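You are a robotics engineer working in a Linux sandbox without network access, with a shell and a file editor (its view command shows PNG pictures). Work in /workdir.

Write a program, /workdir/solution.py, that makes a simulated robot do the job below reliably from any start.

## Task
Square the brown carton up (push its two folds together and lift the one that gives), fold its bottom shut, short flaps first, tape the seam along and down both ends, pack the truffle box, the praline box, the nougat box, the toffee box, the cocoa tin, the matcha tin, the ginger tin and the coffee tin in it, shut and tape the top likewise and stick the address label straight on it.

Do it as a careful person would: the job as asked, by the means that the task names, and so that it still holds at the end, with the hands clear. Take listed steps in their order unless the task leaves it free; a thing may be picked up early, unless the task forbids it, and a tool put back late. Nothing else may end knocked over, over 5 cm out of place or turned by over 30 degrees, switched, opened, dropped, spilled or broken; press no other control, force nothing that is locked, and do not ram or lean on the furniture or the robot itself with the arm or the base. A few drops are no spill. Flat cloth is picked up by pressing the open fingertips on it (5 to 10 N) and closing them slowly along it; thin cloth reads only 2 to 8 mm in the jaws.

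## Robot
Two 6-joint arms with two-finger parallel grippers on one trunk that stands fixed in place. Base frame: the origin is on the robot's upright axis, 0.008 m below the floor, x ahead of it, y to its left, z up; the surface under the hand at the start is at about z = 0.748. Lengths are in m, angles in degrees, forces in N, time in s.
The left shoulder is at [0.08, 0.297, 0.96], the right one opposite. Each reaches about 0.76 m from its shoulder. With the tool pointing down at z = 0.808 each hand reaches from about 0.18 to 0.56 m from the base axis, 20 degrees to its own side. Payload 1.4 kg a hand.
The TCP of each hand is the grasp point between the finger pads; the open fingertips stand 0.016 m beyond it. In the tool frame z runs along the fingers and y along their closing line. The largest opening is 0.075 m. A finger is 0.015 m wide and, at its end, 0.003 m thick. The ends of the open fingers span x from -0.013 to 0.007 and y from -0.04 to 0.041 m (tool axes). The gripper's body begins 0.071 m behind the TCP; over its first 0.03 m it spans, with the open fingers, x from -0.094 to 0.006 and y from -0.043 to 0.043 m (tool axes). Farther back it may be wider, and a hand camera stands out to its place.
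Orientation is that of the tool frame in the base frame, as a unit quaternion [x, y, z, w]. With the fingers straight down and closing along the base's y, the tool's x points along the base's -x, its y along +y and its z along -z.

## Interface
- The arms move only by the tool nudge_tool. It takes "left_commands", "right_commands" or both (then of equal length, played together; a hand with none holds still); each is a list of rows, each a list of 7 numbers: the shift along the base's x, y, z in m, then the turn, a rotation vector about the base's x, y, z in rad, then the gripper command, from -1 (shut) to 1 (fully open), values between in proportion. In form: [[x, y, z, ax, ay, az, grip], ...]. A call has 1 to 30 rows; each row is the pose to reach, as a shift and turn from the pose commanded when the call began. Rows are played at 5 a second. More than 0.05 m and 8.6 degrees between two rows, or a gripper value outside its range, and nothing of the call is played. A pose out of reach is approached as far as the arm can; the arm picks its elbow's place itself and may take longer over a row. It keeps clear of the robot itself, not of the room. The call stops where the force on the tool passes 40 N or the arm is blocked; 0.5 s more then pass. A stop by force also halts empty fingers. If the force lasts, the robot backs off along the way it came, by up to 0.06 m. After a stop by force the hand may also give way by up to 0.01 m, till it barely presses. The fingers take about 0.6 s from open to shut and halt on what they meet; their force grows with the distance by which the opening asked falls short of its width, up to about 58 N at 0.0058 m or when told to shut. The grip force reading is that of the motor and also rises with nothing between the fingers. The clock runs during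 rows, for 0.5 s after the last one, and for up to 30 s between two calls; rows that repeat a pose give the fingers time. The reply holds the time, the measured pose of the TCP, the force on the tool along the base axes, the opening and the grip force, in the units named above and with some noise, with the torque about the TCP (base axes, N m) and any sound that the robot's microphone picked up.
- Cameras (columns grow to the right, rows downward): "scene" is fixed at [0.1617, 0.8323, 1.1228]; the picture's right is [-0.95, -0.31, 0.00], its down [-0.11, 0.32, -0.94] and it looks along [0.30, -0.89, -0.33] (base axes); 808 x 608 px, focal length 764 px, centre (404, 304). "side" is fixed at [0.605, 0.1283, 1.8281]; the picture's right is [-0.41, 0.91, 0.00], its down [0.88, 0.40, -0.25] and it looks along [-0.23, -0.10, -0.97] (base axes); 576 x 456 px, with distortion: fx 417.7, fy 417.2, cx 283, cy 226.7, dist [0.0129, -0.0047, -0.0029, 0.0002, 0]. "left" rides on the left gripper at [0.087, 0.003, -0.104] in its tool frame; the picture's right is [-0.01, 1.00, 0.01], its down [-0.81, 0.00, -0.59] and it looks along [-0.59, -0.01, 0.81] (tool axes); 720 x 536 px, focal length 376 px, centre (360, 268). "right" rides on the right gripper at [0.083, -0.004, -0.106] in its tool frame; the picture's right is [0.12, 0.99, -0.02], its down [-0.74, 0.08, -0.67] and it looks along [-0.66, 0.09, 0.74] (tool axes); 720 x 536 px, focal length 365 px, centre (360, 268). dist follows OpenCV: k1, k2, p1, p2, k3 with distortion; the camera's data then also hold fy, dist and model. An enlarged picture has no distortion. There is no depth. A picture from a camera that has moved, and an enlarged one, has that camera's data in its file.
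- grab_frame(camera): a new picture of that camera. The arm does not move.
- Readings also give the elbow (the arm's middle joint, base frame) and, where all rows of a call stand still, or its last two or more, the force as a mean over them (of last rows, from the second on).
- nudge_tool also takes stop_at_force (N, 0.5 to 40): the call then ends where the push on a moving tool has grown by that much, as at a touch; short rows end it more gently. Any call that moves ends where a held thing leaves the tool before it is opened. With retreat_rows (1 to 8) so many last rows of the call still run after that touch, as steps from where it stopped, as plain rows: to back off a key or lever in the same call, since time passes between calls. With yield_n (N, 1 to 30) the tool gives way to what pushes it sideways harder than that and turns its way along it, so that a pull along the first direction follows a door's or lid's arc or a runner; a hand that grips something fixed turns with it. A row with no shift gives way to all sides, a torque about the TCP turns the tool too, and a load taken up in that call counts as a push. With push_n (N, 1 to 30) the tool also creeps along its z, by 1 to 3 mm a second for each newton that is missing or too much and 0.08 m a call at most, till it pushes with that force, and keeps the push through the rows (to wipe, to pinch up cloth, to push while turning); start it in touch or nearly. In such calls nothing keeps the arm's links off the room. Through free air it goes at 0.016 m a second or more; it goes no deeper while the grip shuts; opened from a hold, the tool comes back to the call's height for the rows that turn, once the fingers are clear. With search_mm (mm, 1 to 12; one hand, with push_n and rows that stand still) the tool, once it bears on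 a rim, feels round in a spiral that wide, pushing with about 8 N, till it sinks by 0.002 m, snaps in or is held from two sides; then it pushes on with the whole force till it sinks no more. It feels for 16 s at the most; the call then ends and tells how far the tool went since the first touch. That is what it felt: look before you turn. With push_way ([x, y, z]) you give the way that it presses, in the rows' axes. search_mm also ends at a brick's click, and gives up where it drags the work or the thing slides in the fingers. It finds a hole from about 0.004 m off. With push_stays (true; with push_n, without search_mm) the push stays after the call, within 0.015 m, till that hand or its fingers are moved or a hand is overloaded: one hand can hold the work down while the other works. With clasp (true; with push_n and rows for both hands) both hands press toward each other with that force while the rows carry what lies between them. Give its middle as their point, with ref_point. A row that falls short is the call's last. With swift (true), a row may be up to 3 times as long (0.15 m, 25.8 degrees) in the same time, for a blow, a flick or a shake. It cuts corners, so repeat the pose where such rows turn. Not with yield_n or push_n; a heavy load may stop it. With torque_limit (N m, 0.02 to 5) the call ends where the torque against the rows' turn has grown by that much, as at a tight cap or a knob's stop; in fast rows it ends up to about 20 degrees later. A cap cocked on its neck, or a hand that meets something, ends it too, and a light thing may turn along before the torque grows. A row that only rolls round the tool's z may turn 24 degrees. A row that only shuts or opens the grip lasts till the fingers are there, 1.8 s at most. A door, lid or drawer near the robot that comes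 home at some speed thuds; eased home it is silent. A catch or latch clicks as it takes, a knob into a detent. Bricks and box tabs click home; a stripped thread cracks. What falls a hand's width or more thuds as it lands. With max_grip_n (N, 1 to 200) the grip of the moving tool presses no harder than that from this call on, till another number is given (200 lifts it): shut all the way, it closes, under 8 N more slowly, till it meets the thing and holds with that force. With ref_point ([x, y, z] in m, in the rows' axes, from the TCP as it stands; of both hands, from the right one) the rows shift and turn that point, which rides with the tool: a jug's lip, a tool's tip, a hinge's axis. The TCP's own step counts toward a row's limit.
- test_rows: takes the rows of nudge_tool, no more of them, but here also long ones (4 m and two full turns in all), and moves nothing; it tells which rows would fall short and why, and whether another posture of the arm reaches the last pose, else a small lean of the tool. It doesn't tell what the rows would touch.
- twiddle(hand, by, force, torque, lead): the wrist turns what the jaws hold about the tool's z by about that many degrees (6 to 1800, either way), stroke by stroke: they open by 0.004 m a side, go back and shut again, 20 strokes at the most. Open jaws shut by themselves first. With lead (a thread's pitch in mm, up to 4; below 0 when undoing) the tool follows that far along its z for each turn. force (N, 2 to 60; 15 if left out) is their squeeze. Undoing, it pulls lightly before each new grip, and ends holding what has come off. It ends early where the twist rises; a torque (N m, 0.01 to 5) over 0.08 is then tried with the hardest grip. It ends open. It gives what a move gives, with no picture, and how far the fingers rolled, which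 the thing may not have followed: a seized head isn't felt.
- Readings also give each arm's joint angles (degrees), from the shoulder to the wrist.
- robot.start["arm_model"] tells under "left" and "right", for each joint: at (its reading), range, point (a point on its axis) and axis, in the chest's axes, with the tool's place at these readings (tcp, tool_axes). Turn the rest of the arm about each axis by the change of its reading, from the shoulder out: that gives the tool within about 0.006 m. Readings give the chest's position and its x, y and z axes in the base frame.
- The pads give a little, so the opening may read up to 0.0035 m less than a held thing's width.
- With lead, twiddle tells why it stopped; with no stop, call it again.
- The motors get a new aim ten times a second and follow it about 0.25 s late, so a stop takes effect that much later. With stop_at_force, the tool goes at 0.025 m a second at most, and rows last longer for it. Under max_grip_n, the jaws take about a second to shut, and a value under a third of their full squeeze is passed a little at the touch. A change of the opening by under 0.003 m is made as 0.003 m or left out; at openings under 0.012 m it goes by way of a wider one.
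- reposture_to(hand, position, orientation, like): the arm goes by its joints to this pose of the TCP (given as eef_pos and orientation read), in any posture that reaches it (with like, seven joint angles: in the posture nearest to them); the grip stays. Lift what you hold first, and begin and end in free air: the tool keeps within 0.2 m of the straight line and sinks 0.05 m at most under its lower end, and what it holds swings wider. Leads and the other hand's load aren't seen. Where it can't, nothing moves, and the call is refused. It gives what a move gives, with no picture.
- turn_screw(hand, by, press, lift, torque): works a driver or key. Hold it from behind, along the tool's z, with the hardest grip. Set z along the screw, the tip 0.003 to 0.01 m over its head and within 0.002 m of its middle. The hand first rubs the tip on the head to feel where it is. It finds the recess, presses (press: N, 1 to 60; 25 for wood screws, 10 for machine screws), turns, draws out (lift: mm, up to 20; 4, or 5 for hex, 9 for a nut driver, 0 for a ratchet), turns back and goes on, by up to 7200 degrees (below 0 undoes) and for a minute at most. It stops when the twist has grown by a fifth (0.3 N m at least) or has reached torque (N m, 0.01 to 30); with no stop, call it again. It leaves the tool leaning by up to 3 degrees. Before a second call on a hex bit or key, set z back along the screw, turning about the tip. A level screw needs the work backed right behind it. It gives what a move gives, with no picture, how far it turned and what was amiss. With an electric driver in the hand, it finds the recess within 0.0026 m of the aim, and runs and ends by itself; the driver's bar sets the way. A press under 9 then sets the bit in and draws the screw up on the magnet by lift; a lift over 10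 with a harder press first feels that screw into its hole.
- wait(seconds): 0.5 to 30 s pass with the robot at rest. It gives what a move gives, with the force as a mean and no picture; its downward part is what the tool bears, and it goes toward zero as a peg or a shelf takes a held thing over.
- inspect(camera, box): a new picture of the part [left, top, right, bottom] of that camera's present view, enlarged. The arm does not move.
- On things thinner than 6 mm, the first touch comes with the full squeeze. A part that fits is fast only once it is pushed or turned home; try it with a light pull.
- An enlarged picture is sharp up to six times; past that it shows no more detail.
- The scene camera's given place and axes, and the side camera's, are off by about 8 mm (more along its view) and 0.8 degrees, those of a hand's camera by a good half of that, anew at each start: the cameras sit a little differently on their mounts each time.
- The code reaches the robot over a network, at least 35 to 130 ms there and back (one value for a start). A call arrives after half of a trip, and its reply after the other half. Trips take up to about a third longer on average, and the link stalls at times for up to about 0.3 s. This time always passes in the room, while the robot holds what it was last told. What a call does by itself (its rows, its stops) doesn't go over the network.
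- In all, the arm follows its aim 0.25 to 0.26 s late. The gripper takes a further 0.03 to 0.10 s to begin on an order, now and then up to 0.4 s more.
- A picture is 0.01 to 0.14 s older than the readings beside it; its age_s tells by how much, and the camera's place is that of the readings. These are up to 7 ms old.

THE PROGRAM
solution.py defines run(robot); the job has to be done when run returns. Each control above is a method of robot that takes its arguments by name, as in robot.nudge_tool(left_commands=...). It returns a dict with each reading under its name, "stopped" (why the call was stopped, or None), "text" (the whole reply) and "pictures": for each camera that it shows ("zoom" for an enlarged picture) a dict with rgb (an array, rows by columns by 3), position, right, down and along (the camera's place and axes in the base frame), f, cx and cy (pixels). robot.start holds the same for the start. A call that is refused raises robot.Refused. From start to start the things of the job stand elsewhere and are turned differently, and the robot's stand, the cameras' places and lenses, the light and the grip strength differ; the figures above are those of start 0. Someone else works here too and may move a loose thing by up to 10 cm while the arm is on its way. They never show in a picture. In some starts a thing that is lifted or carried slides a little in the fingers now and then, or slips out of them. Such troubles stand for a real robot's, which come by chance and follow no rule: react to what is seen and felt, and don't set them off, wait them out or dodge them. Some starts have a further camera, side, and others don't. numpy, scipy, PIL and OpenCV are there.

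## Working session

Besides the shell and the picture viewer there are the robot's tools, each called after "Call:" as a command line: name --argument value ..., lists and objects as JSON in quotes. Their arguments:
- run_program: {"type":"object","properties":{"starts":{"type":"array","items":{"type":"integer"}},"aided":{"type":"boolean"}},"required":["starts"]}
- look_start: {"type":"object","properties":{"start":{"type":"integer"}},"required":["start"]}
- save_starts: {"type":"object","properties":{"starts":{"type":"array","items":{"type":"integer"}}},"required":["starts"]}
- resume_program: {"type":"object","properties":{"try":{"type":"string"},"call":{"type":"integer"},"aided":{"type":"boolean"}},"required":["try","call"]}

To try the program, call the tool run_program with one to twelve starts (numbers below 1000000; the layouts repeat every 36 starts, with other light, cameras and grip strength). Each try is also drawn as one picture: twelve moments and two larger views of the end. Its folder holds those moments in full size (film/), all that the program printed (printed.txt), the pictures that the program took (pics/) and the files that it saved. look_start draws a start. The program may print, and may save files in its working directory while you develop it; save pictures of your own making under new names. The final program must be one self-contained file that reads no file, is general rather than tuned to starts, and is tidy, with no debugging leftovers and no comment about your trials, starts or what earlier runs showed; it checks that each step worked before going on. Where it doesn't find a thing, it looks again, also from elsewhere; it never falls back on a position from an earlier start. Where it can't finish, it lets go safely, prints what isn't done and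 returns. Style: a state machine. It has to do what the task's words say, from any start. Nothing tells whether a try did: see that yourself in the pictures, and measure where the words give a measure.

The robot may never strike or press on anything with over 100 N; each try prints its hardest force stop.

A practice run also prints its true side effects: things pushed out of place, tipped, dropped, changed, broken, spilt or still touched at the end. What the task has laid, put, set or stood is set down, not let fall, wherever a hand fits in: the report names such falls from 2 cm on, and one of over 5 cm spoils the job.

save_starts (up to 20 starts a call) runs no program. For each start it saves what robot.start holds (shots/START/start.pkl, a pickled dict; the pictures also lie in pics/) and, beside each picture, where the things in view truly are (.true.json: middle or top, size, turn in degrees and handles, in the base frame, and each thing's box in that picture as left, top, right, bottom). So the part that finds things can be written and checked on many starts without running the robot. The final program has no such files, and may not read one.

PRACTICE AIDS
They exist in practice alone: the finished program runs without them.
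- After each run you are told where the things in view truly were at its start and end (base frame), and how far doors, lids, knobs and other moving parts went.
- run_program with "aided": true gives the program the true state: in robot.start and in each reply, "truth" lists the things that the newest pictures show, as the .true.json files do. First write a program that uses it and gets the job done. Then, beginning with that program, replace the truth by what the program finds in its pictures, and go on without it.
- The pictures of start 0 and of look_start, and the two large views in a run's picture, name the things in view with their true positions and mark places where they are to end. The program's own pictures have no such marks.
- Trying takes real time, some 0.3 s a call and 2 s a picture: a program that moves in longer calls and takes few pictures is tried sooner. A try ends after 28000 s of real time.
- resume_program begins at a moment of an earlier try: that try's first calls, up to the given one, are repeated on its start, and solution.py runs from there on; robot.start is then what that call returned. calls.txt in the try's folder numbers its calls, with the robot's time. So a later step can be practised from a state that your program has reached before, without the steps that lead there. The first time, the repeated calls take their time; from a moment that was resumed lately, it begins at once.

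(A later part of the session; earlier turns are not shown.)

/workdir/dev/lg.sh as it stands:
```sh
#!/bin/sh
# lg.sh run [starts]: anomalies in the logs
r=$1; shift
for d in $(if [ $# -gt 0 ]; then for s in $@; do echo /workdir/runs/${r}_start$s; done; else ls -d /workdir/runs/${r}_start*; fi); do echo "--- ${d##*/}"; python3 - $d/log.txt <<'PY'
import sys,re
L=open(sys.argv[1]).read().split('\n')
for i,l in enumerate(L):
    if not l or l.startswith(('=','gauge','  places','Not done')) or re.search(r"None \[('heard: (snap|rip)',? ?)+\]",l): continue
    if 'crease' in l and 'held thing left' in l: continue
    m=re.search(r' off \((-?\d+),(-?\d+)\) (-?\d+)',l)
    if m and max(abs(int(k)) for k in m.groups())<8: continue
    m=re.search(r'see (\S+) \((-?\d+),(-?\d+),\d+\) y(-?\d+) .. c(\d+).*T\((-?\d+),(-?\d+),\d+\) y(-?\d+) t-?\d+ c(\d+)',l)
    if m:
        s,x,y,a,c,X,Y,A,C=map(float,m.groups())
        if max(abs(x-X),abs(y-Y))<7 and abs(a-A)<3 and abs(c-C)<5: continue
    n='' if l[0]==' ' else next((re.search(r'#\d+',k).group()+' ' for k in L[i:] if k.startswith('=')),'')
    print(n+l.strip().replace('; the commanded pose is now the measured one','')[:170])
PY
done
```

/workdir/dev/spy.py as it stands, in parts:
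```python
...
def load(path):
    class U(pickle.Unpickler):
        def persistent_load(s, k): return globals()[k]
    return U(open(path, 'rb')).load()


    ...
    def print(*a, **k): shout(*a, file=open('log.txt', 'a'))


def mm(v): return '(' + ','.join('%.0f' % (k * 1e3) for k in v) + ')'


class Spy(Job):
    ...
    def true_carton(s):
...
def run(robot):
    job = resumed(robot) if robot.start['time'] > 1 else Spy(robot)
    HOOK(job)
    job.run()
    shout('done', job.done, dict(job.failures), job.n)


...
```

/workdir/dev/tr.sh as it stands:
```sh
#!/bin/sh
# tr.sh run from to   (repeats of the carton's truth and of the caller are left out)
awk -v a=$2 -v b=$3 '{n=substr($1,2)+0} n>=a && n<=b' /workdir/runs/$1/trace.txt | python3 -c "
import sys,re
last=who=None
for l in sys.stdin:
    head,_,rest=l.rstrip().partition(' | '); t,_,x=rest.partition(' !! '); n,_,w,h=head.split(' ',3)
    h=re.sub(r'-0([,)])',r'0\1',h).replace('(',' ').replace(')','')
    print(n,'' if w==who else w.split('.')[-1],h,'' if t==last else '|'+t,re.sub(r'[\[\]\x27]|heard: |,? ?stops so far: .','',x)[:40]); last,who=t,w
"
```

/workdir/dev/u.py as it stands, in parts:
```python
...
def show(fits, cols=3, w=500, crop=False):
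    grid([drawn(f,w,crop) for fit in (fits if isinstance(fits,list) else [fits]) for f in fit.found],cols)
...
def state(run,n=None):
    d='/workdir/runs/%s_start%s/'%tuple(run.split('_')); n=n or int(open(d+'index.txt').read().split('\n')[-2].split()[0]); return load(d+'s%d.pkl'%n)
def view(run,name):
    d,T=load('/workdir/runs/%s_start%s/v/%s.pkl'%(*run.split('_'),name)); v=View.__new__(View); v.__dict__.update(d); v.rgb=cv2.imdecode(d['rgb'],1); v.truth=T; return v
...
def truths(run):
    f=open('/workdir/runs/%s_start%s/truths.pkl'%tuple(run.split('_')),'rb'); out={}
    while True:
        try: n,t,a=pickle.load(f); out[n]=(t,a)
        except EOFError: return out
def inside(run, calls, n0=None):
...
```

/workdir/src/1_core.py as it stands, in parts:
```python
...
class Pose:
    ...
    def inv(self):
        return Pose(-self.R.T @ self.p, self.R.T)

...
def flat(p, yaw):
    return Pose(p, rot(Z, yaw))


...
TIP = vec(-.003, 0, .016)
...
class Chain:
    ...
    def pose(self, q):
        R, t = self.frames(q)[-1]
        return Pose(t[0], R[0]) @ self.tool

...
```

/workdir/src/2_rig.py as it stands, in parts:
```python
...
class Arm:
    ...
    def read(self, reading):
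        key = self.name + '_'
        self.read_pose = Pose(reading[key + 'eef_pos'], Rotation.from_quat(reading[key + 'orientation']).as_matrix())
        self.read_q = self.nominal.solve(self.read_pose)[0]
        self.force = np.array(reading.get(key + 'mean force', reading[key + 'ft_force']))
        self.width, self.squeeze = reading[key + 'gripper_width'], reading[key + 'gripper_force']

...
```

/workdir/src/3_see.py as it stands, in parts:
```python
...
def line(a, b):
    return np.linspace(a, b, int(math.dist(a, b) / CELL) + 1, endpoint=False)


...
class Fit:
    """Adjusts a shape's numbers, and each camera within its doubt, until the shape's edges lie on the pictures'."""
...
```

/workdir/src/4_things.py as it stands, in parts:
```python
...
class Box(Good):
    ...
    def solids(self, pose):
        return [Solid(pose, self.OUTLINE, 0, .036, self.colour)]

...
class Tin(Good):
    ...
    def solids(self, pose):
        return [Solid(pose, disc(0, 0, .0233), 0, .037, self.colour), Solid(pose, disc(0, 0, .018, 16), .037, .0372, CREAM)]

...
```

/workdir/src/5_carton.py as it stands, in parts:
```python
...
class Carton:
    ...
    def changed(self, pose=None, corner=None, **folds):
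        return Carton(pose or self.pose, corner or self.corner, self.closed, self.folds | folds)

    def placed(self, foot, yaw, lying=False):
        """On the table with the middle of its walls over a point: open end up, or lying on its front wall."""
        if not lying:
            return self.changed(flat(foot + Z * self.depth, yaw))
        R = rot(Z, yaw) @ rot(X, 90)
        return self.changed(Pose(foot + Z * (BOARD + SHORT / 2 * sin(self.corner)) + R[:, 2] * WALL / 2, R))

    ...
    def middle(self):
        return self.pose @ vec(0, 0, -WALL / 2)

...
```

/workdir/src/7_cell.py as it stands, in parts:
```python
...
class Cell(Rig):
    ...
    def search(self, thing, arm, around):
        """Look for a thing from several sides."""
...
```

```bash
cd /workdir && dev/lg.sh 073 7 | head -20; cd dev; ./q <<'E'
from u import *
inside('073_7', range(505,566))
E
```

```text
--- 073_start7
#139 see 0.62 (425,-116,131) y-46 UP c79 f1/1/-3/1 | T(424,-115,132) y-46 t90 c73 f0/-0/-5/0
#526 CONF 0.51 (401,-6,54) y-131 UP c90 f2/-1/-3/2 | T(405,4,53) y-131 t90 c88 f-1/-1/-2/1
#540 pack: the carton has shifted
!! 563 pack.stow None ['heard: crack']
#576 CONF 0.57 (382,-9,54) y-129 UP c90 f2/-1/-1/-1 | T(383,-6,53) y-129 t90 c88 f-1/-1/-2/1
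#589 pack: the carton has shifted
#615 pack: something lies where the matcha tin is to go
#624 pack: the matcha tin has shifted
#649 pack: something lies where the matcha tin is to go
505 tip(18,22,28) z[10  4] truf(-28,57,25) y-1 t6 pral(21,19,24) y-3 t5 toff(-19,-57,24) y-0 t6
506 tip(17,19,47) z[10  4] pral(20,19,24) y-3 t5
507 tip(17,-13,49) z[10  4]
508 tip(21,-15,53) z[11  4]
509 tip(21,-1,36) z[11  5] pral(20,22,24) y-2 t5
510 tip(22,1,34) z[11  4] pral(21,24,24) y-2 t5
511 tip(22,2,34) z[11  4] truf(-29,57,25) y-0 t7 pral(21,55,24) y-0 t6 toff(-19,-58,24) y-0 t6
512 tip(20,15,219) z[11  9]
513 tip(-214,-123,84) z[-9  8]
514 tip(-209,-146,73) z[-7  4]
515 tip(-203,-151,71) z[-6  3]
516 tip(-203,-151,72) z[-6  4]
518 tip(-218,-152,23) z[-5  5]
519 tip(-218,-154,17) z[-5  5]
520 tip(-218,-154,16) z[-5  4]
521 tip(-216,-157,66) z[-5  4]
522 tip(17,-4,222) z[ 7 10] noug(22,-6,223) y2 t11
523 tip(20,-2,224) z[ 7 10] noug(24,-5,224) y1 t10
527 tip(19,-2,223) z[ 7 10] noug(25,-5,223) y1 t10
528 tip(-277,-256,69) z[-5  5]
529 tip(-275,-259,68) z[-5  5]
530 tip(-275,-259,68) z[-4  5]
531 tip(-276,-257,30) z[-5  6]
532 tip(-274,-259,24) z[-4  5]
533 tip(-276,-257,26) z[-5  5]
534 tip(-277,-256,20) z[-5  5]
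535 tip(-276,-256,19) z[-5  5]
536 tip(-274,-257,66) z[-4  5]
537 tip(-69,-114,270) z[21 19]
541 tip(-276,-254,76) z[-5  6]
542 tip(-277,-260,73) z[-4  5]
543 tip(-276,-259,73) z[-4  5]
545 tip(-279,-257,20) z[-4  5]
546 tip(-278,-256,17) z[-5  5]
547 tip(-278,-256,17) z[-4  5]
548 tip(-275,-257,67) z[-4  5]
549 tip(27,-3,223) z[ 7 10] noug(33,-6,223) y1 t11
550 tip(34,-5,224) z[ 7 10] noug(39,-7,224) y-0 t10
554 tip(22,-9,32) z[8 4] truf(-27,56,24) y2 t6 pral(23,57,25) y2 t6 noug(25,-12,31) y-4 t5 toff(-20,-57,24) y-0 t6
555 tip(15,-9,35) z[7 4] pral(23,56,25) y2 t6 noug(20,-12,34) y-4 t5 toff(-21,-57,24) y-0 t6
556 tip(15,-9,32) z[7 4] truf(-27,55,24) y2 t6 noug(20,-12,32) y-4 t5
557 tip(16,-11,30) z[7 4] truf(-27,56,24) y2 t6 pral(23,57,25) y2 t6 noug(19,-10,24) y-3 t5
558 tip(14,-15,51) z[7 3] truf(-27,56,24) y1 t6 pral(24,56,25) y1 t6 noug(19,-12,24) y-4 t5 toff(-22,-57,24) y-0 t6
559 tip(15,20,57) z[6 3]
560 tip(16,23,54) z[7 4]
561 tip(15,18,33) z[7 5] pral(23,56,25) y1 t6 noug(18,-11,24) y-3 t5 toff(-23,-57,24) y-0 t6
562 tip(16,17,33) z[7 4] noug(18,-12,24) y-3 t5 toff(-22,-58,24) y-0 t6
563 tip(15,13,43) z[7 5] truf(-27,54,24) y1 t6 pral(24,55,25) y-1 t6 noug(17,-13,24) y-4 t5 toff(-23,-56,24) y-0 t6
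564 tip(14,0,223) z[8 9] noug(17,-14,24) y-4 t5
565 tip(-315,-344,72) z[-6  7]
```

```bash
cd /workdir && dev/tr.sh 073_start7 498 512 | cut -c1-130;  dev/tr.sh 073_start7 549 564 | cut -c1-130; grep -E "#(4[0-9][0-9]|5[0-9][0-9]) (see|CONF)" runs/073_start7/log.txt | cut -c1-110
```

```text
#501 lower l 400,-33,42 e -7,-8,7 F 0,-1,0 w45 |T(405,4,53) y-131 t90 c88 f1/-1/-2/1 
#502 settle l 411,-23,31 e 4,3,-4 F 0,0,2 w45  
#503  l 409,-22,31 e 2,3,-4 F -1,2,0 w45  
#504 lower l 409,-23,30 e 2,3,1 F -4,4,2 w45  
#505 release l 410,-23,28 e 3,2,0 F 0,0,1 w57  
#506 stow l 409,-21,47 e 2,4,-7 F 2,-2,0 w57  
#507  l 383,0,49 e 3,3,-5 F 3,-2,-1 w0  
#508 settle l 380,-1,53 e -1,1,-1 F -1,2,-1 w0  
#509 stow l 390,-11,36 e -1,1,3 F -2,2,0 w0  
#510 settle l 391,-13,34 e 0,0,1 F 0,-1,0 w0  
#511 stow l 392,-14,34 e 1,-2,0 F -1,1,0 w51  
#512  l 403,-21,219 e -1,1,-5 F 1,-1,0 w51 |T(405,4,53) y-131 t90 c88 f-1/-1/-2/1 
#549 travel l 385,-14,223 e 4,4,-1 F -4,4,-4 w45 r 285,-459,243 e 1,-1,0 F 1,-2,1 w75 |T(405,4,53) y-131 t90 c88 f-1/-1/-2/1 
#550 settle l 379,-19,224 e -2,-1,0 F -4,5,-3 w45  
#554 lower l 363,-19,32 e -2,-7,-4 F -2,2,0 w45 |T(384,-7,53) y-128 t90 c88 f-1/-1/-2/1 
#555 settle l 367,-13,35 e 1,-2,-1 F 2,-2,0 w45  
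#556 lower l 367,-13,32 e 1,-2,4 F 0,-1,0 w45  
#557 release l 365,-11,30 e -1,0,2 F 0,-1,0 w57 |T(384,-6,53) y-128 t90 c88 f-1/-1/-2/1 
#558 stow l 364,-8,51 e -2,4,-3 F -1,0,0 w57  
#559  l 390,-30,57 e -2,4,3 F -3,3,0 w0  
#560 settle l 392,-33,54 e 0,2,0 F -2,2,0 w0  
#561 stow l 387,-28,33 e 6,-3,-1 F 3,-2,0 w0 |T(382,-5,53) y-128 t90 c88 f-1/-1/-2/1 
#562 settle l 384,-27,33 e 4,-3,0 F 2,-1,-1 w0 |T(381,-4,53) y-128 t90 c88 f-1/-1/-2/1 
#563 stow l 383,-27,43 e 2,-2,10 F 1,-1,2 w52 |T(383,-6,53) y-129 t90 c88 f-1/-1/-2/1  crack
#564  l 374,-17,223 e -4,5,-1 F 0,1,-1 w52  
  #407 see 0.82 (400,-157,130) y-63 UP c88 f90/90/89/89 | T(398,-158,132) y-64 t90 c88 f90/90/90/90
  #421 see 0.53 (422,-144,83) y-64 LY c90 f-1/3/2/-1 | T(422,-147,84) y-65 t0 c88 f-1/1/1/1
  #441 see 0.52 (418,23,54) y-130 UP c90 f2/-1/1/0 | T(419,23,53) y-130 t90 c88 f1/-1/-1/1
  #526 CONF 0.51 (401,-6,54) y-131 UP c90 f2/-1/-3/2 | T(405,4,53) y-131 t90 c88 f-1/-1/-2/1
  #540 see 0.54 (403,1,54) y-130 UP c90 f2/-1/-0/2 | T(405,4,53) y-131 t90 c88 f-1/-1/-2/1
  #576 CONF 0.57 (382,-9,54) y-129 UP c90 f2/-1/-1/-1 | T(383,-6,53) y-129 t90 c88 f-1/-1/-2/1
  #589 see 0.51 (382,-7,53) y-129 UP c90 f1/-2/0/0 | T(383,-6,53) y-129 t90 c88 f-1/-1/-2/1
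```

```bash
cd /workdir && cat src/3_see.py | sed -n '1,283p'
```

```text
# ---------------------------------------------------------------- pictures

def chroma(rgb):
    logs = np.log(rgb + 6)
    return np.stack([logs[..., 0] - logs[..., 1], logs[..., 2] - logs[..., 1]], -1)


def sample(image, pixels):
    rows = pixels.reshape(len(pixels), -1, 2).astype(np.float32)
    return cv2.remap(image, rows, None, cv2.INTER_LINEAR, borderMode=cv2.BORDER_REPLICATE).reshape(pixels.shape[:-1] + image.shape[2:])


class Colour:
    """Ranges of hue (degrees), of strength (0 to 1) and of lightness (the table's is 1)."""

    def __init__(self, hue=None, strength=(-1, 2), light=(-1, 9)):
        self.hue, self.strength, self.light = hue, strength, light

    def likeness(self, rgb):
        """1 for this colour, -1 for another, 0 where it is too dark to tell."""
        hue, strength, light = np.moveaxis(cv2.cvtColor(rgb.reshape(len(rgb), -1, 3), cv2.COLOR_RGB2HSV).reshape(rgb.shape), -1, 0)
        alike = np.minimum(np.minimum(strength - self.strength[0], self.strength[1] - strength) / .06,
                           np.minimum(light - self.light[0], self.light[1] - light) / .06)
        if self.hue is None:
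            return np.clip(alike, -1, 1)
        alike = np.minimum(alike, ((self.hue[1] - self.hue[0]) / 2 - np.abs(wrap(hue - sum(self.hue) / 2))) / 4)
        return np.clip(alike, -1, 1) * np.clip((light - .15) / .15, np.where(alike > 0, .4, 0), 1).astype(np.float32)


BROWN, RED, AMBER = Colour((23, 47), (.22, .72)), Colour((-8, 16), (.55, 2)), Colour((24, 44), (.58, 2))
NAVY, DARK = Colour((195, 235), (.12, 2), (-1, .8)), Colour(light=(-1, .55))
WHITE, CREAM = Colour(None, (-1, .15), (1.1, 9)), Colour(None, (-1, .3), (1.1, 9))


class View:
    """A picture, balanced on the grey table, and its camera (x right, y down, z along)."""
    COARSE = 6

    def __init__(self, data, arms, arm=None):
        rgb, self.f, self.centre = np.asarray(data['rgb'], np.uint8), data['f'], vec(data['cx'], data['cy']) - .5
        if data.get('dist') is not None:
            K, plain = (np.array([[self.f, 0, self.centre[0]], [0, fy, self.centre[1]], [0, 0, 1]]) for fy in (data['fy'], self.f))
            rgb = cv2.undistort(rgb, K, np.array(data['dist']), None, plain)
        self.rgb, self.size = cv2.GaussianBlur(rgb, (0, 0), .7), vec(*rgb.shape[1::-1])
        self.given = self.pose = Pose(data['position'], frame(data['along'], vec(*data['right'])))
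        self.arm, self.doubt = arm, np.repeat([.0015, .004], 3)
        if arm:
            self.read_q, self.mount = arm.read_q, arm.read_pose.inv() @ self.given
            self.pose = arm.camera(self.read_q, self.mount)
        self.gain, self.covered = self.balance(), self.cover(arms)

    def balance(self):
        few = self.rgb[::self.COARSE, ::self.COARSE].reshape(-1, 3).astype(np.float32)
        few = few[(few.max(1) < 250) & (few.max(1) > .5 * np.percentile(few.max(1), 85))]
        tints, grey, white = chroma(few), np.zeros(2), 170
        for width in (.25, .12, .06, .04):
            near = np.linalg.norm(tints - grey, axis=1) < width
            if near.sum() > 150:
                grey, white = np.median(tints[near], 0), np.median(few[near, 1])
        return (np.exp([-grey[0], 0, -grey[1]]) / white).astype(np.float32)

    def cover(self, arms):
        """A coarse picture of how far along each ray an arm is met."""
        pixels = np.stack(np.meshgrid(*(np.arange(0, n, self.COARSE) for n in self.size)), -1)
        rays = self.rays(pixels).astype(np.float32)
        rays /= np.linalg.norm(rays, axis=2, keepdims=True)
        covered = np.full(rays.shape[:2], 9, np.float32)
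        for arm in arms:
            centres, radii = arm.chain.balls(arm.q, arm.hand())
            for centre, radius in zip(centres[0] - self.pose.p, radii + (.002 if arm is self.arm else .006)):
                far = norm(centre)
                if centre @ self.pose.R[:, 2] > .04 and far > radius:
                    np.minimum(covered, far, covered, where=rays @ centre.astype(np.float32) > math.sqrt(far ** 2 - radius ** 2))
        return covered

    def project(self, points, pose=None):
        pose = pose or self.pose
        q = (points - pose.p) @ pose.R
        return q[..., :2] / np.maximum(q[..., 2:], .002) * self.f + self.centre

    def rays(self, pixels, pose=None):
        flat_rays = (pixels - self.centre) / self.f
        return np.concatenate([flat_rays, np.ones_like(flat_rays[..., :1])], -1) @ (pose or self.pose).R.T

    def shows(self, points, pixels):
        """Which points lie in the picture with no arm before them."""
        inside = ((pixels >= 3) & (pixels <= self.size - 4)).all(-1)
        column, row = np.moveaxis(np.rint(np.where(inside[..., None], pixels, 0) / self.COARSE - .1).astype(int), -1, 0)
        return inside & (self.covered[row, column] > np.linalg.norm(points - self.pose.p, axis=-1))

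    def colours(self, pixels):
        return sample(self.rgb, pixels) * self.gain


# ---------------------------------------------------------------- seeking things on the table

CELL = .005
CELLS = np.moveaxis(np.mgrid[20:220, -180:160, :1][..., 0], 0, -1) * CELL


def votes(views, colour, height):
    """A map of the table: how much the pictures agree on this colour at this height."""
    points, total, count = CELLS + Z * height, 0, .5
    for view in views:
        pixels = view.project(points)
        seen = view.shows(points, pixels)
        total, count = total + colour.likeness(view.colours(pixels)) * seen, count + seen
    return (total / count).astype(np.float32)


def seek(probes, yaws, allowed=True):
    """The place, turn and score at which probes (a map, points, a weight) add up to most."""
    best = (None, 0, -np.inf)
    for yaw in yaws:
        score = 0
        for table, points, weight in probes:
            cells = np.rint(np.asarray(points)[:, :2] @ rot(Z, yaw)[:2, :2].T / CELL).astype(int)
            n = np.abs(cells).max()
            kernel = np.zeros((2 * n + 1, 2 * n + 1), np.float32)
            np.add.at(kernel, tuple(cells.T + n), weight / len(cells))
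            score = score + cv2.filter2D(table, -1, kernel, borderType=cv2.BORDER_CONSTANT)
        score = np.where(allowed, score, -9)
        cell = np.unravel_index(score.argmax(), score.shape)
        if score[cell] > best[2]:
            best = (CELLS[cell], yaw, float(score[cell]))
    return best


def oblong(x0, x1, y0, y1):
    return np.array([(x0, y0), (x1, y0), (x1, y1), (x0, y1)])


def disc(x, y, radius, n=20):
    return np.array([(x + radius * cos(a), y + radius * sin(a)) for a in np.arange(n) * 360 / n])


def line(a, b):
    return np.linspace(a, b, int(math.dist(a, b) / CELL) + 1, endpoint=False)


def border(outline):
    """Points along an outline."""
    return np.vstack([line(a, b) for a, b in zip(outline, np.roll(outline, -1, 0))])


def filled(outline):
    """Points all over a convex outline."""
    middle = outline.mean(0)
    return np.vstack([border(middle + (outline - middle) * s) for s in (.2, .4, .6, .8, 1)])


# ---------------------------------------------------------------- fitting shapes to pictures

class Solid:
    """A prism: a convex outline (anticlockwise in the pose's xy) between two heights. A fluted one has a cut edge on top."""

    def __init__(self, pose, outline, low, high, colour=None, fluted=False):
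        self.n, self.colour, self.fluted = len(outline), colour, fluted
        corners = np.empty((2, self.n, 3))
        corners[..., :2], corners[0, :, 2], corners[1, :, 2] = outline, low, high
        self.corners, self.up = pose @ corners.reshape(-1, 3), pose.R[:, 2]

    @cached_property
    def faces(self):
        """Outward normals and offsets of the sides, then of the bottom and the top."""
        low = self.corners[:self.n]
        normals = np.cross(np.roll(low, -1, 0) - low, self.up)
        normals = np.vstack([normals / np.linalg.norm(normals, axis=1)[:, None], -self.up, self.up])
        return normals, (normals * np.vstack([low, low[0], self.corners[self.n]])).sum(1)

    def rim(self, eye):
        """Pairs of corners between a face that the eye sees and one that it doesn't."""
        normals, offsets = self.faces
        seen, n = normals @ eye > offsets, self.n
        pairs = [(i, i + n) for i in range(n) if seen[i] != seen[i - 1]]
        return pairs + [(i + k * n, (i + 1) % n + k * n) for k in (0, 1) for i in range(n) if seen[i] != seen[n + k]]

    def met(self, eye, rays):
        """How far along each ray it is met (infinite for a miss)."""
        normals, offsets = self.faces
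        slope = rays @ normals.T
        t = (offsets - normals @ eye) / np.where(np.abs(slope) < 1e-9, 1e-9, slope)
        enter, leave = np.where(slope < 0, t, 0).max(-1), np.where(slope < 0, np.inf, t).min(-1)
        return np.where(enter < leave, enter, np.inf)


class Marks:
    """Points on the outlines and cut edges of solids, as far as a camera sees them."""

    def __init__(self, solids, view, pose, step):
        self.solids, self.view = solids, view
        corners, first, lines = np.vstack([s.corners for s in solids]), 0, []
        for k, solid in enumerate(solids):
            if solid.colour:
                lines += [(first + i, first + i, first + j, first + j, k, 0) for i, j in solid.rim(pose.p)]
            if solid.fluted and unit(pose.p - solid.corners[4]) @ solid.up > .2:
                lines.append((first + 4, first + 5, first + 6, first + 7, k, 1))
            first += len(solid.corners)
        lines = np.array(lines, int).reshape(-1, 6)
        p, q = corners[lines[:, :2]].mean(1), corners[lines[:, 2:4]].mean(1)
        length = np.linalg.norm(q - p, axis=1)
        counts = np.clip(length * view.f / np.linalg.norm((p + q) / 2 - pose.p, axis=1) / step + .5, 0, 40).astype(int)
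        line = np.repeat(np.arange(len(lines)), counts)
        share = (np.arange(len(line)) - (np.cumsum(counts) - counts)[line] + .5) / counts[line]
        self.ends, self.weights = lines[line, :4], np.column_stack([1 - share, 1 - share, share, share]) / 2
        points, owners, fluted = self.points(corners), lines[line, 4], lines[line, 5] > 0
        pixels, depth = view.project(points, pose), (points - pose.p) @ pose.R[:, 2]
        along = view.project(points + ((q - p) / length[:, None])[line] * .001, pose) - pixels
        normals = along[:, ::-1] * (1, -1) / (np.linalg.norm(along, axis=1)[:, None] + 1e-9)
        inward = view.project(np.array([s.corners.mean(0) for s in solids])[owners] * .02 + points * .98, pose)
        normals *= np.where(((pixels - inward) * normals).sum(1) < 0, -1, 1)[:, None]
        keep, rays = view.shows(points, pixels), view.rays(np.stack([pixels, pixels + normals * 1.2]), pose)
        for solid in solids:
            straight, beside = solid.met(pose.p, rays)
            alike = np.array([s.colour is solid.colour for s in solids])[owners]
            keep &= (straight > depth - .003) & (np.isinf(beside) | ~alike | fluted)
        self.ends, self.weights, self.pixels, self.normals, self.owners, self.fluted, self.depth = (
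            k[keep] for k in (self.ends, self.weights, pixels, normals, owners, fluted, depth))

    def points(self, corners):
        return (corners[self.ends] * self.weights[..., None]).sum(1)

    def offsets(self, reach):
        """How far along each normal the picture has that edge, and how plainly (0 to 1)."""
        view, fluted, span = self.view, self.fluted, int(np.clip(reach / 2, 3, 8))
        steps = np.arange(-reach - span - 1, reach + span + 2)
        lines = self.pixels[:, None] + self.normals[:, None] * steps[:, None]
        rgb, response = view.colours(lines), np.zeros(lines.shape[:2], np.float32)
        kernel = np.sign(np.arange(span, -span - 1, -1.))[None] / (2 * span)
        for colour in {self.solids[k].colour for k in set(self.owners[~fluted])}:
            mine = np.array([s.colour is colour for s in self.solids])[self.owners] & ~fluted
            response[mine] = cv2.filter2D(colour.likeness(rgb[mine]), -1, kernel) * 2 - .7
        if fluted.any():
            across = self.normals[fluted, None, None, ::-1] * (1, -1) * view.f / self.depth[fluted, None, None, None]
            band = view.colours(lines[fluted][:, :, None] + across * np.linspace(-.006, .006, 13)[:, None])
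            light = band.max(-1)
            ripple = np.abs(np.diff(light, axis=2)).mean(2) / (light.mean(2) + .1) * (BROWN.likeness(band.mean(2)) > -.2)
            response[fluted] = np.tanh(cv2.GaussianBlur(ripple, (0, 1), 1.5) * 6) * 1.3 - .3
        i = (response - .3 * (steps / reach) ** 2 - 9 * (np.abs(steps) > reach)).argmax(1)
        rows, near = np.arange(len(i))[:, None], np.clip(i[:, None] + np.arange(-2, 3), 1, len(steps) - 2)
        slope = np.linalg.norm(np.diff(rgb, axis=1), axis=2)
        peak = np.where(fluted[:, None], response[rows, near], (slope[:, 1:] + slope[:, :-1])[rows, near - 1])
        peak = (peak - peak.min(1)[:, None]) ** 2 + 1e-9
        return (steps[near] * peak).sum(1) / peak.sum(1), np.clip(response[rows[:, 0], i] * 1.5, 0, 1)


class Fit:
    """Adjusts a shape's numbers, and each camera within its doubt, until the shape's edges lie on the pictures'."""

    def __init__(self, shape, guess, doubt, views, reaches=(28, 18, 12, 8, 5, 4, 3), step=9, cameras=None):
        n, cameras = len(guess), cameras or (lambda x: [view.pose for view in views])
        start, doubt = np.r_[guess, np.zeros(6 * len(views))], np.concatenate([doubt] + [v.doubt for v in views])
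        x = start.copy()
        for reach in reaches:
            solids, poses = shape(x[:n]), cameras(x[:n])
            corners = np.vstack([s.corners for s in solids])
            varied = [(np.vstack([s.corners for s in shape(y)]), cameras(y)) for y in x[:n] + np.diag(doubt[:n]) * .01]
            J, miss, trust, self.found = [np.zeros((0, len(x)))], [[]], [[]], []
            for k, view in enumerate(views):
                own = slice(n + 6 * k, n + 6 * k + 6)
                slip = twist(x[own])
                marks = Marks(solids, view, poses[k] @ slip, step)
                if not len(marks.pixels):
                    continue
                offset, plain = marks.offsets(reach)
                points, rows = marks.points(corners), np.zeros((len(offset), len(x)))
                shifted = [view.project(marks.points(c), p[k] @ slip) for c, p in varied]
                shifted += [view.project(points, poses[k] @ twist(y)) for y in x[own] + np.diag(view.doubt) * .01]
                rows[:, np.r_[:n, own]] = (((np.array(shifted) - marks.pixels) * marks.normals).sum(2) * 100).T
                J, miss, trust = J + [rows], miss + [offset], trust + [plain]
                self.found.append((marks, offset, plain))
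            J, miss, trust = np.vstack(J), np.concatenate(miss), np.concatenate(trust)
            change = np.zeros(len(x))
            for width in reach * np.array([1, .6, .4, .3, .25, .25]):
                weighed = J.T * (trust / (1 + ((miss - J @ change) / width) ** 2) ** 2 / (1 + width) ** 2 / 3)
                information = weighed @ J + np.eye(len(x))
                change = np.linalg.solve(information, weighed @ miss + (start - x) / doubt)
            x += change * doubt
        agree = trust * (np.abs(miss - J @ change) < 1.5)
        self.x, self.count, self.share = x[:n], float(agree.sum()), float(agree.sum() / max(len(agree), 1))
        self.error = np.sqrt(np.diag(np.linalg.inv(information)))[:n] * doubt[:n]
```

```bash
cd /workdir/dev; cat ../src/1_core.py | sed -n '95,309p'
```

```text
        """The tool drawn back along its fingers."""
        return self + -d * self.R[:, 2]


def twist(x):
    return Pose(x[:3], expm(x[3:]))


def flat(p, yaw):
    return Pose(p, rot(Z, yaw))


# ---------------------------------------------------------------- kinematics

TIP = vec(-.003, 0, .016)
STIFFNESS = vec(80, 80, 80, 10, 10, 10)


def tip_at(point, R, tip=TIP):
    return Pose(point - R @ tip, R)


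def hand_balls(opening):
    """Balls (x, y, z, radius) that fill the gripper, in tool axes."""
    balls = []
    for z, xs, out, r in ((.011, (-.008, .002), .002, .005), (0, (-.009, .001), .003, .007),
                          (-.018, (-.022, -.002), .005, .010), (-.038, (-.048, -.026, -.005), .008, .013),
                          (-.058, (-.082, -.055, -.03, -.007), .011, .014)):
        balls += [(x, s * (opening / 2 + out), z, r) for x in xs for s in (1, -1)]
    balls += [(x, y, -.086, .023) for x in (-.075, -.044, -.013) for y in (-.024, .024)]
    balls += [(-.044, 0, -.125, .04), (-.044, 0, -.166, .042), (.095, 0, -.118, .019)]
    balls += [(x, 0, -.125, .009) for x in (.01, .03, .05, .07)]
    return np.array(balls)


class Chain:
    """One arm: base yaw, three pitch joints, wrist yaw and roll."""
    USED = [0, 1, 3, 4, 5, 6]
    LEVEL = np.radians([0, 0, 90, 0, 90, 0])

    def __init__(self, model, chest):
        used = self.USED
        self.limits = np.radians(model['range'])[used]
        self.zero = np.radians(model['at'])[used]
        self.points = chest @ np.array(model['point'])[used]
        self.axes = np.array([unit(chest.R @ model['axis'][i]) for i in used])
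        self.tool = chest @ Pose(model['tcp'], Rotation.from_matrix(np.array(model['tool_axes']).T).as_matrix())
        self.tool, self.points, self.axes = self.joints(self.LEVEL)
        self.zero = self.LEVEL
        base, shoulder, elbow, pitch, yaw, roll = self.points
        self.base, self.shoulder = base, shoulder
        self.upper, self.fore, self.neck = norm(elbow - shoulder), norm(pitch - elbow), yaw[0] - pitch[0]
        self.bend = math.atan2(pitch[2] - elbow[2], pitch[0] - elbow[0])
        centre = vec(yaw[0], roll[1], roll[2])
        self.wrist = self.tool.inv() @ centre
        self.sign = np.sign([self.axes[0, 2], 1, 1, 1, self.axes[4, 2], self.axes[5, 0]])
        links = [(1, shoulder + (elbow - shoulder) * s, .048) for s in (0, .25, .5, .75, 1)]
        links += [(2, pitch - X * d, .04) for d in (0, .05, .1, .15, .2)]
        links += [(3, centre + Z * .055, .04), (3, (pitch + centre) / 2 + Z * .035, .036)]
        self.link, self.link_ball = [k[0] for k in links], np.array([[*k[1], k[2]] for k in links])

    def frames(self, Q):
        """Turn and shift of each link for rows of joint angles."""
        R, t, out = np.eye(3)[None], np.zeros((1, 3)), []
        for axis, point, a in zip(self.axes, self.points, (np.atleast_2d(Q) - self.zero).T):
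            K = np.array([[0, -axis[2], axis[1]], [axis[2], 0, -axis[0]], [-axis[1], axis[0], 0]])
            step = np.eye(3) + np.sin(a)[:, None, None] * K + (1 - np.cos(a))[:, None, None] * (K @ K)
            t = t + (R @ (point - step @ point)[..., None])[..., 0]
            R = R @ step
            out.append((R, t))
        return out

    def joints(self, q):
        links = [Pose(t[0], R[0]) for R, t in self.frames(q)]
        return (links[-1] @ self.tool, np.array([k @ p for k, p in zip(links, self.points)]),
                np.array([k.R @ a for k, a in zip(links, self.axes)]))

    def pose(self, q):
        R, t = self.frames(q)[-1]
        return Pose(t[0], R[0]) @ self.tool

    def balls(self, Q, hand):
        """Centres (rows, balls, 3) and radii of the arm's balls, then of the given ones of the hand."""
        links = self.frames(Q)
        arm = np.stack([links[i][0] @ b[:3] + links[i][1] for i, b in zip(self.link, self.link_ball)], 1)
        R, t = links[-1]
        tool = (self.tool @ hand[:, :3]) @ R.transpose(0, 2, 1) + t[:, None]
        return np.concatenate([arm, tool], 1), np.r_[self.link_ball[:, 3], hand[:, 3]]

    def solve_all(self, P, R):
        """Joint angles for rows of tool places and axes, and their margins in degrees (below 0: out of reach)."""
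        w = P + R @ self.wrist - self.base
        turn = np.arctan2(w[:, 1], w[:, 0])
        c, s = np.cos(turn), np.sin(turn)
        yaw = np.arcsin(np.clip(c * R[:, 1, 2] - s * R[:, 0, 2], -1, 1))
        pitch = (np.arctan2(-R[:, 2, 2], c * R[:, 0, 2] + s * R[:, 1, 2]) + np.pi / 2) % (2 * np.pi) - np.pi / 2
        roll = np.arctan2(c * R[:, 1, 0] - s * R[:, 0, 0], c * R[:, 1, 1] - s * R[:, 0, 1])
        a = np.hypot(w[:, 0], w[:, 1]) - (self.shoulder[0] - self.base[0]) - self.neck * np.cos(pitch)
        b = w[:, 2] - (self.shoulder[2] - self.base[2]) + self.neck * np.sin(pitch)
        d = np.hypot(a, b)
        elbow = np.arccos(np.clip((d * d - self.upper ** 2 - self.fore ** 2) / (2 * self.upper * self.fore), -1, 1))
        lift = np.arctan2(a, b) - np.arctan2(self.fore * np.sin(elbow), self.upper + self.fore * np.cos(elbow))
        elbow += self.bend - np.pi / 2
        Q = self.LEVEL + self.sign * np.column_stack([turn, lift, elbow, pitch - lift - elbow, yaw, roll])
        margin = np.degrees(np.minimum(Q - self.limits[:, 0], self.limits[:, 1] - Q).min(1))
        return Q, np.minimum(margin, (self.upper + self.fore - d) * 1000)

    def solve(self, pose):
        Q, margin = self.solve_all(pose.p[None], pose.R[None])
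        return Q[0], margin[0]

    def strain(self, q, forces):
        """How far the soft joints give while the arm exerts (force, point) pairs."""
        _, points, axes = self.joints(q)
        return sum(np.sum(axes * np.cross(at - points, force), 1) for force, at in forces) / STIFFNESS


# ---------------------------------------------------------------- room and paths

class Block:
    """An obstacle: a box with a pose and half sizes."""

    def __init__(self, pose, half):
        self.pose, self.half = pose, np.array(half, float)

    def distance(self, points):
        x, y, z = np.moveaxis(np.abs((points - self.pose.p) @ self.pose.R) - self.half, -1, 0)
        return np.sqrt(sum(np.maximum(d, 0) ** 2 for d in (x, y, z))) + np.minimum(np.maximum(np.maximum(x, y), z), 0)


ROBOT = [Block(Pose(middle), half) for middle, half in (
    ((.02, 0, .62), (.135, .49, .275)), ((.06, .3, .94), (.055, .06, .05)), ((.06, -.3, .94), (.055, .06, .05)),
    ((-.03, 0, 1.2), (.035, .04, .5)), ((-.03, 0, 1.56), (.12, .12, .1)))]


def gap_between(a, b):
    """Least gap between two sets of balls, row by row."""
    squares = (a[0] ** 2).sum(2)[:, :, None] + (b[0] ** 2).sum(2)[:, None] - 2 * a[0] @ b[0].swapaxes(1, 2)
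    return (np.sqrt(np.abs(squares)) - a[1][:, None] - b[1]).reshape(len(squares), -1).min(1)


class Space:
    """The room as one arm has it, with its hand's balls and the other arm's."""

    def __init__(self, chain, hand, blocks, other=None):
        self.chain, self.hand, self.blocks, self.other = chain, hand, ROBOT + list(blocks), other
        self.slack = np.r_[np.full(len(chain.link), .008), np.clip(np.linalg.norm(hand[:, :3], axis=1) * .05, 0, .008)]
        self.middles, self.spans = np.array([(b.pose.p, np.abs(b.pose.R) @ b.half) for b in self.blocks]).swapaxes(0, 1)

    def gaps(self, Q):
        """The least gap in each posture, as far as it is under 0.03 m."""
        centres, radii = self.chain.balls(Q, self.hand)
        centres, radii, own = centres[:, 2:], (radii + self.slack)[2:], len(self.chain.link) - 2
        low, high = centres.min(0), centres.max(0)
        middle, span = (low + high) / 2, (high - low) / 2 + radii[:, None] + .03
        gap = np.minimum(.03, .02 + gap_between((centres[:, :3], radii[:3]), (centres[:, own:], radii[own:])))
        close = (np.abs(middle - self.middles[:, None]) < span + self.spans[:, None]).all(2)
        close[:, 0] = False
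        for block, near in zip(self.blocks, close):
            if near.any():
                gap = np.minimum(gap, (block.distance(centres[:, near]) - radii[near]).min(1))
        if self.other is not None:
            close = (np.abs(middle - self.other[0][0, :, None]) < span + self.other[1][:, None, None]).all(2)
            if close.any():
                near, theirs = close.any(0), close.any(1)
                gap = np.minimum(gap, gap_between((centres[:, near], radii[near]), (self.other[0][:, theirs], self.other[1][theirs])))
        return gap

    def route(self, q0, q1, margin=.02):
        """Joint way points from q0 to q1. Near its two ends the way may be as tight as they are."""
        ends = np.array([q0, q1])
        tight = np.minimum(self.gaps(ends) - .001, margin)

        def free(a, b):
            Q = np.linspace(a, b, int(np.abs(b - a).max() / .025) + 2)
            away = np.abs(Q[:, None] - ends).max(2)
            return (self.gaps(Q) >= np.minimum((tight + np.maximum(away - .03, 0) * .03).min(1), margin)).all()

        if free(q0, q1):
            return [q0, q1]
        rng = np.random.default_rng(0)
        low = np.maximum(self.chain.limits[:, 0] + .1, ends.min(0) - .8)
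        high = np.minimum(self.chain.limits[:, 1] - .1, ends.max(0) + .8)
        low[2] = max(low[2], .5)
        trees = [[(q0, None)], [(q1, None)]]
        for i in range(2000):
            tree, other = trees[i % 2], trees[1 - i % 2]
            aim = rng.uniform(low, high)
            near = min(tree, key=lambda node: norm(node[0] - aim))
            new = near[0] + (aim - near[0]) * min(1, rng.uniform(.15, .7) / norm(aim - near[0]))
            if not free(near[0], new):
                continue
            tree.append((new, near))
            meet = min(other, key=lambda node: norm(node[0] - new))
            if free(new, meet[0]):
                halves = [[], []]
                for half, node in ((halves[i % 2], tree[-1]), (halves[1 - i % 2], meet)):
                    while node:
                        half.append(node[0])
                        node = node[1]
                return shortened(halves[0][::-1] + halves[1], free, rng)
        return self.route(q0, q1, margin / 2) if margin > .008 else None


def shortened(way, free, rng):
    for _ in range(60):
        if len(way) < 3:
            break
        i, j = sorted(rng.choice(len(way) - 1, 2, replace=False))
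        a, b = (way[k] + (way[k + 1] - way[k]) * rng.uniform() for k in (i, j))
        if free(way[i], way[j + 1]):
            way = way[:i + 1] + way[j + 1:]
        elif free(a, b):
            way = way[:i + 1] + [a, b] + way[j + 1:]
    return way
```

```bash
cd /workdir/dev; ./q <<'E'
from u import *
import re
im=np.full((2*330,3*430,3),255,np.uint8)
cols={'0':(0,0,255),'2':(255,0,0),'7':(0,160,0)}
for s in cols:
    T=truths('073_'+s); kinds={int(l.split()[0][1:]):l for l in open(f'/workdir/runs/073_start{s}/trace.txt')}
    ns=sorted(T); D=[]
    for a,b in zip(ns,ns[1:]):
        l=kinds.get(b,'')
        if b<50 or not re.search(r'\.(travel|settle|grasp|pinch) ',l): continue
        k=0
        q0=T[a][1][k][0]; q,w,f,c,bias=T[b][1][k]
        if c is None: continue
        D.append((np.degrees(q-q0),np.degrees(c-q)))
    D=np.array(D)
    for j in range(6):
        ox,oy=215+430*(j%3),165+330*(j//3)
        cv2.line(im,(ox-210,oy),(ox+210,oy),(0,0,0)); cv2.line(im,(ox,oy-160),(ox,oy+160),(0,0,0))
        for d in (-2,-1,1,2): cv2.line(im,(ox-210,oy+d*70),(ox+210,oy+d*70),(210,210,210))
        for dq,e in D[:,:,j]:
            cv2.circle(im,(int(ox+np.arcsinh(dq*2)*36),int(oy-e*70)),1,cols[s],-1)
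cv2.imwrite('/tmp/g.png',im)
E
```

```text
(no output)
```

View /tmp/g.png

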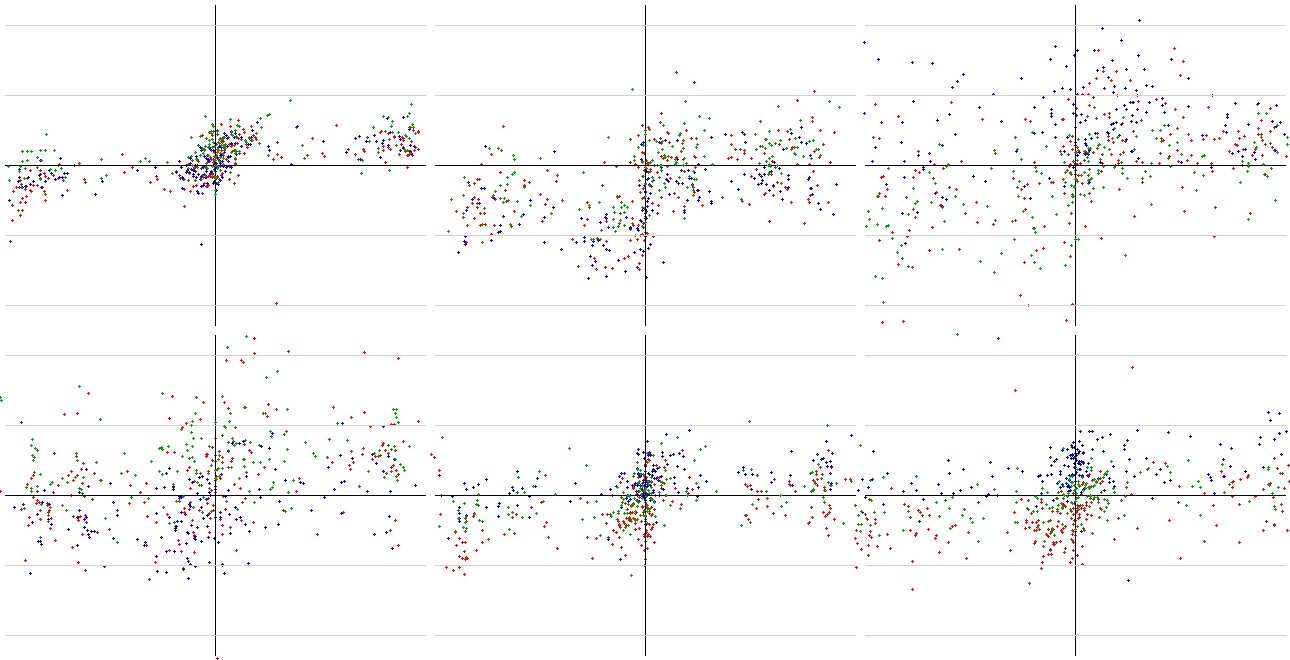

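```bash
cd /workdir/dev; cat >> u.py <<'E'
def stows(run):
    import re
    job=state(run); T=truths(run); L=open('/workdir/runs/%s_start%s/trace.txt'%tuple(run.split('_'))).read().split('\n')
    N=[(int(l.split()[0][1:]),l.split()[2]) for l in L if l]
    def at(n):
        job.truth=T[n][0]; m,yaw,*_=job.true_carton(); return flat((*m[:2],job.table.z),yaw)
    for i,(n,w) in enumerate(N):
        if w=='stow.lower' and not N[i-1][1].endswith(('lower','lower.settle')):
            e=next((k for k,v in N[i:] if v.endswith(('release','recover'))),n); a=N[i-1][0]; C0,C1=at(a),at(e)
            tip=lambda k,C: C.inv()@job.left.chain.pose(T[k][1][0][0])
            p=tip(e,C1)
            print(n,'top',mm((tip(a,C0)@TIP)[:2]),'down',mm(tip(n,C0)@TIP),'end',mm(p@TIP),'z',np.round(p.R[:2,2]*57).astype(int),'cam%+d'%np.sign(p.R[0,0]),'pushed',mm((C0.inv()@C1.p)[:2]),'%.0f'%(C1.yaw-C0.yaw),'age',a-min(T[a][0][k]['n'] for k in ('brown carton','brown carton back wall')))
E
./q <<'E'
from u import *
for r in ('073_0','073_2','073_7'):
    print(r, mm(state(r).mounts[state(r).left].p) if 0 else ''); stows(r)
E
```

```text
073_0 
486 top (-28,16) down (-28,18,37) end (-27,14,24) z [-11   3] cam+1 pushed (0,0) 0 age 0
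509 top (-28,-7) down (-27,-23,38) end (-29,-18,26) z [-7  4] cam+1 pushed (-0,-9) 1 age 9
534 top (31,17) down (34,16,38) end (32,14,27) z [11  3] cam-1 pushed (0,0) 0 age 0
558 top (31,-9) down (32,-26,31) end (22,-17,32) z [7 5] cam-1 pushed (6,-5) -2 age 10
605 top (-29,1) down (-26,1,36) end (-28,4,31) z [-9  5] cam+1 pushed (-1,-3) 0 age 0
624 top (32,6) down (28,-2,37) end (23,4,30) z [9 5] cam-1 pushed (0,-3) 0 age 0
643 top (-12,28) down (-1,37,75) end (-5,30,63) z [-7 10] cam-1 pushed (0,0) 0 age 0
664 top (-5,-22) down (-7,-41,78) end (-7,-39,65) z [ -7 -10] cam-1 pushed (0,0) 0 age 0
073_2 
461 top (-27,17) down (-32,20,37) end (-34,18,28) z [-11   4] cam+1 pushed (0,0) 0 age 0
486 top (-32,-4) down (-32,-19,40) end (-32,-15,26) z [-7  4] cam+1 pushed (-1,-6) 0 age 0
511 top (28,21) down (26,18,42) end (22,18,29) z [11  4] cam-1 pushed (0,0) 0 age 12
537 top (21,-5) down (24,-21,41) end (22,-16,27) z [7 4] cam-1 pushed (2,-5) -2 age 0
559 top (-39,10) down (-34,-0,37) end (-35,6,29) z [-9  5] cam+1 pushed (-0,-2) 0 age 2
576 top (26,9) down (25,-2,38) end (21,5,29) z [9 5] cam-1 pushed (0,-3) 0 age 0
596 top (-14,30) down (-6,37,80) end (-8,36,65) z [-7 10] cam-1 pushed (0,0) 0 age 0
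619 top (-8,-19) down (-12,-39,79) end (-12,-38,64) z [ -7 -11] cam-1 pushed (0,0) 0 age 0
073_7 
454 top (-30,14) down (-26,21,37) end (-27,19,27) z [-11   4] cam+1 pushed (0,0) 0 age 2
477 top (-26,-6) down (-18,-17,37) end (-18,-17,26) z [-7  4] cam+1 pushed (-1,-2) 1 age 0
501 top (42,18) down (56,21,42) end (18,22,28) z [10  4] cam-1 pushed (23,1) -1 age 2
554 top (34,-5) down (44,-17,32) end (16,-11,30) z [7 4] cam-1 pushed (21,-10) 3 age 0
602 top (-28,5) down (-23,8,49) end (-19,8,216) z [-9  9] cam+1 pushed (0,0) 0 age 0
636 top (-27,6) down (-24,10,47) end (-22,9,218) z [-9  9] cam+1 pushed (0,0) 0 age 0
```

```bash
cd /workdir/dev; cat >> u.py <<'E'
def fits_of(run):
    class U(pickle.Unpickler):
        def persistent_load(s,k): return globals()[k]
    f=open('/workdir/runs/%s_start%s/fits.pkl'%tuple(run.split('_')),'rb'); out=[]
    while True:
        try: out.append(U(f).load())
        except EOFError: return out
def cfit(views,guess,z):
    def carton(x): return guess.changed(None, x[4], **dict(zip(guess.folds, x[5:]))).placed(x[:3], x[3], guess.lying)
    fit = Fit(lambda x: carton(x).solids(), [*guess.middle[:2], z, guess.pose.yaw, guess.corner, *guess.folds.values()],[.02, .02, .002, 8, .01 if guess.closed else 12, 6, 6, 6, 6], views, (36, 24, 16, 10, 6, 4, 3))
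    return fit
E
./q <<'E'
from u import *
F=[f for f in fits_of('073_7') if f[0][0]=='551l'][0]; names,guess,z,G,T,_=F
V=[view('073_7',n) for n in names]
fit=cfit(V,guess,z); print(mm(guess.middle),mm(fit.x[:3]),fit.x[3:].round(),fit.share,fit.error[:2]*1e3)
for v in V:
    f=cfit([v],guess,z); print(v.name,mm(f.x[:3]),f.x[3:].round(),'%.2f'%f.share,f.error[:2]*1e3)
show(fit,2,640)
j=state('073_7',540); print(np.degrees(j.left.errors[:6]).round(1),mm(j.left.errors[6:12]),np.degrees(j.left.errors[12:]).round(1)); print(open('/workdir/runs/073_start7/log.txt').readline())
E
```

```text
(403,1,795) (401,-3,741) [-131.   90.    2.   -1.   -2.    1.] 0.5427978322086598 [2.408 2.78 ]
551l (409,5,741) [-131.   90.    1.   -1.   -2.    1.] 0.67 [2.232 3.916]
552r (403,1,741) [-130.   90.    2.   -1.   -0.    2.] 0.00 [20. 20.]
553s (399,-8,741) [-130.   90.    2.   -1.   -1.    2.] 0.43 [4.956 8.13 ]
[-0.1 -0.   0.1 -0.4  0.3  0.3] (-4,1,-1,3,4,2) [-0.5  0.  -0.1]
gauge (-4,3,1) 0.0
```

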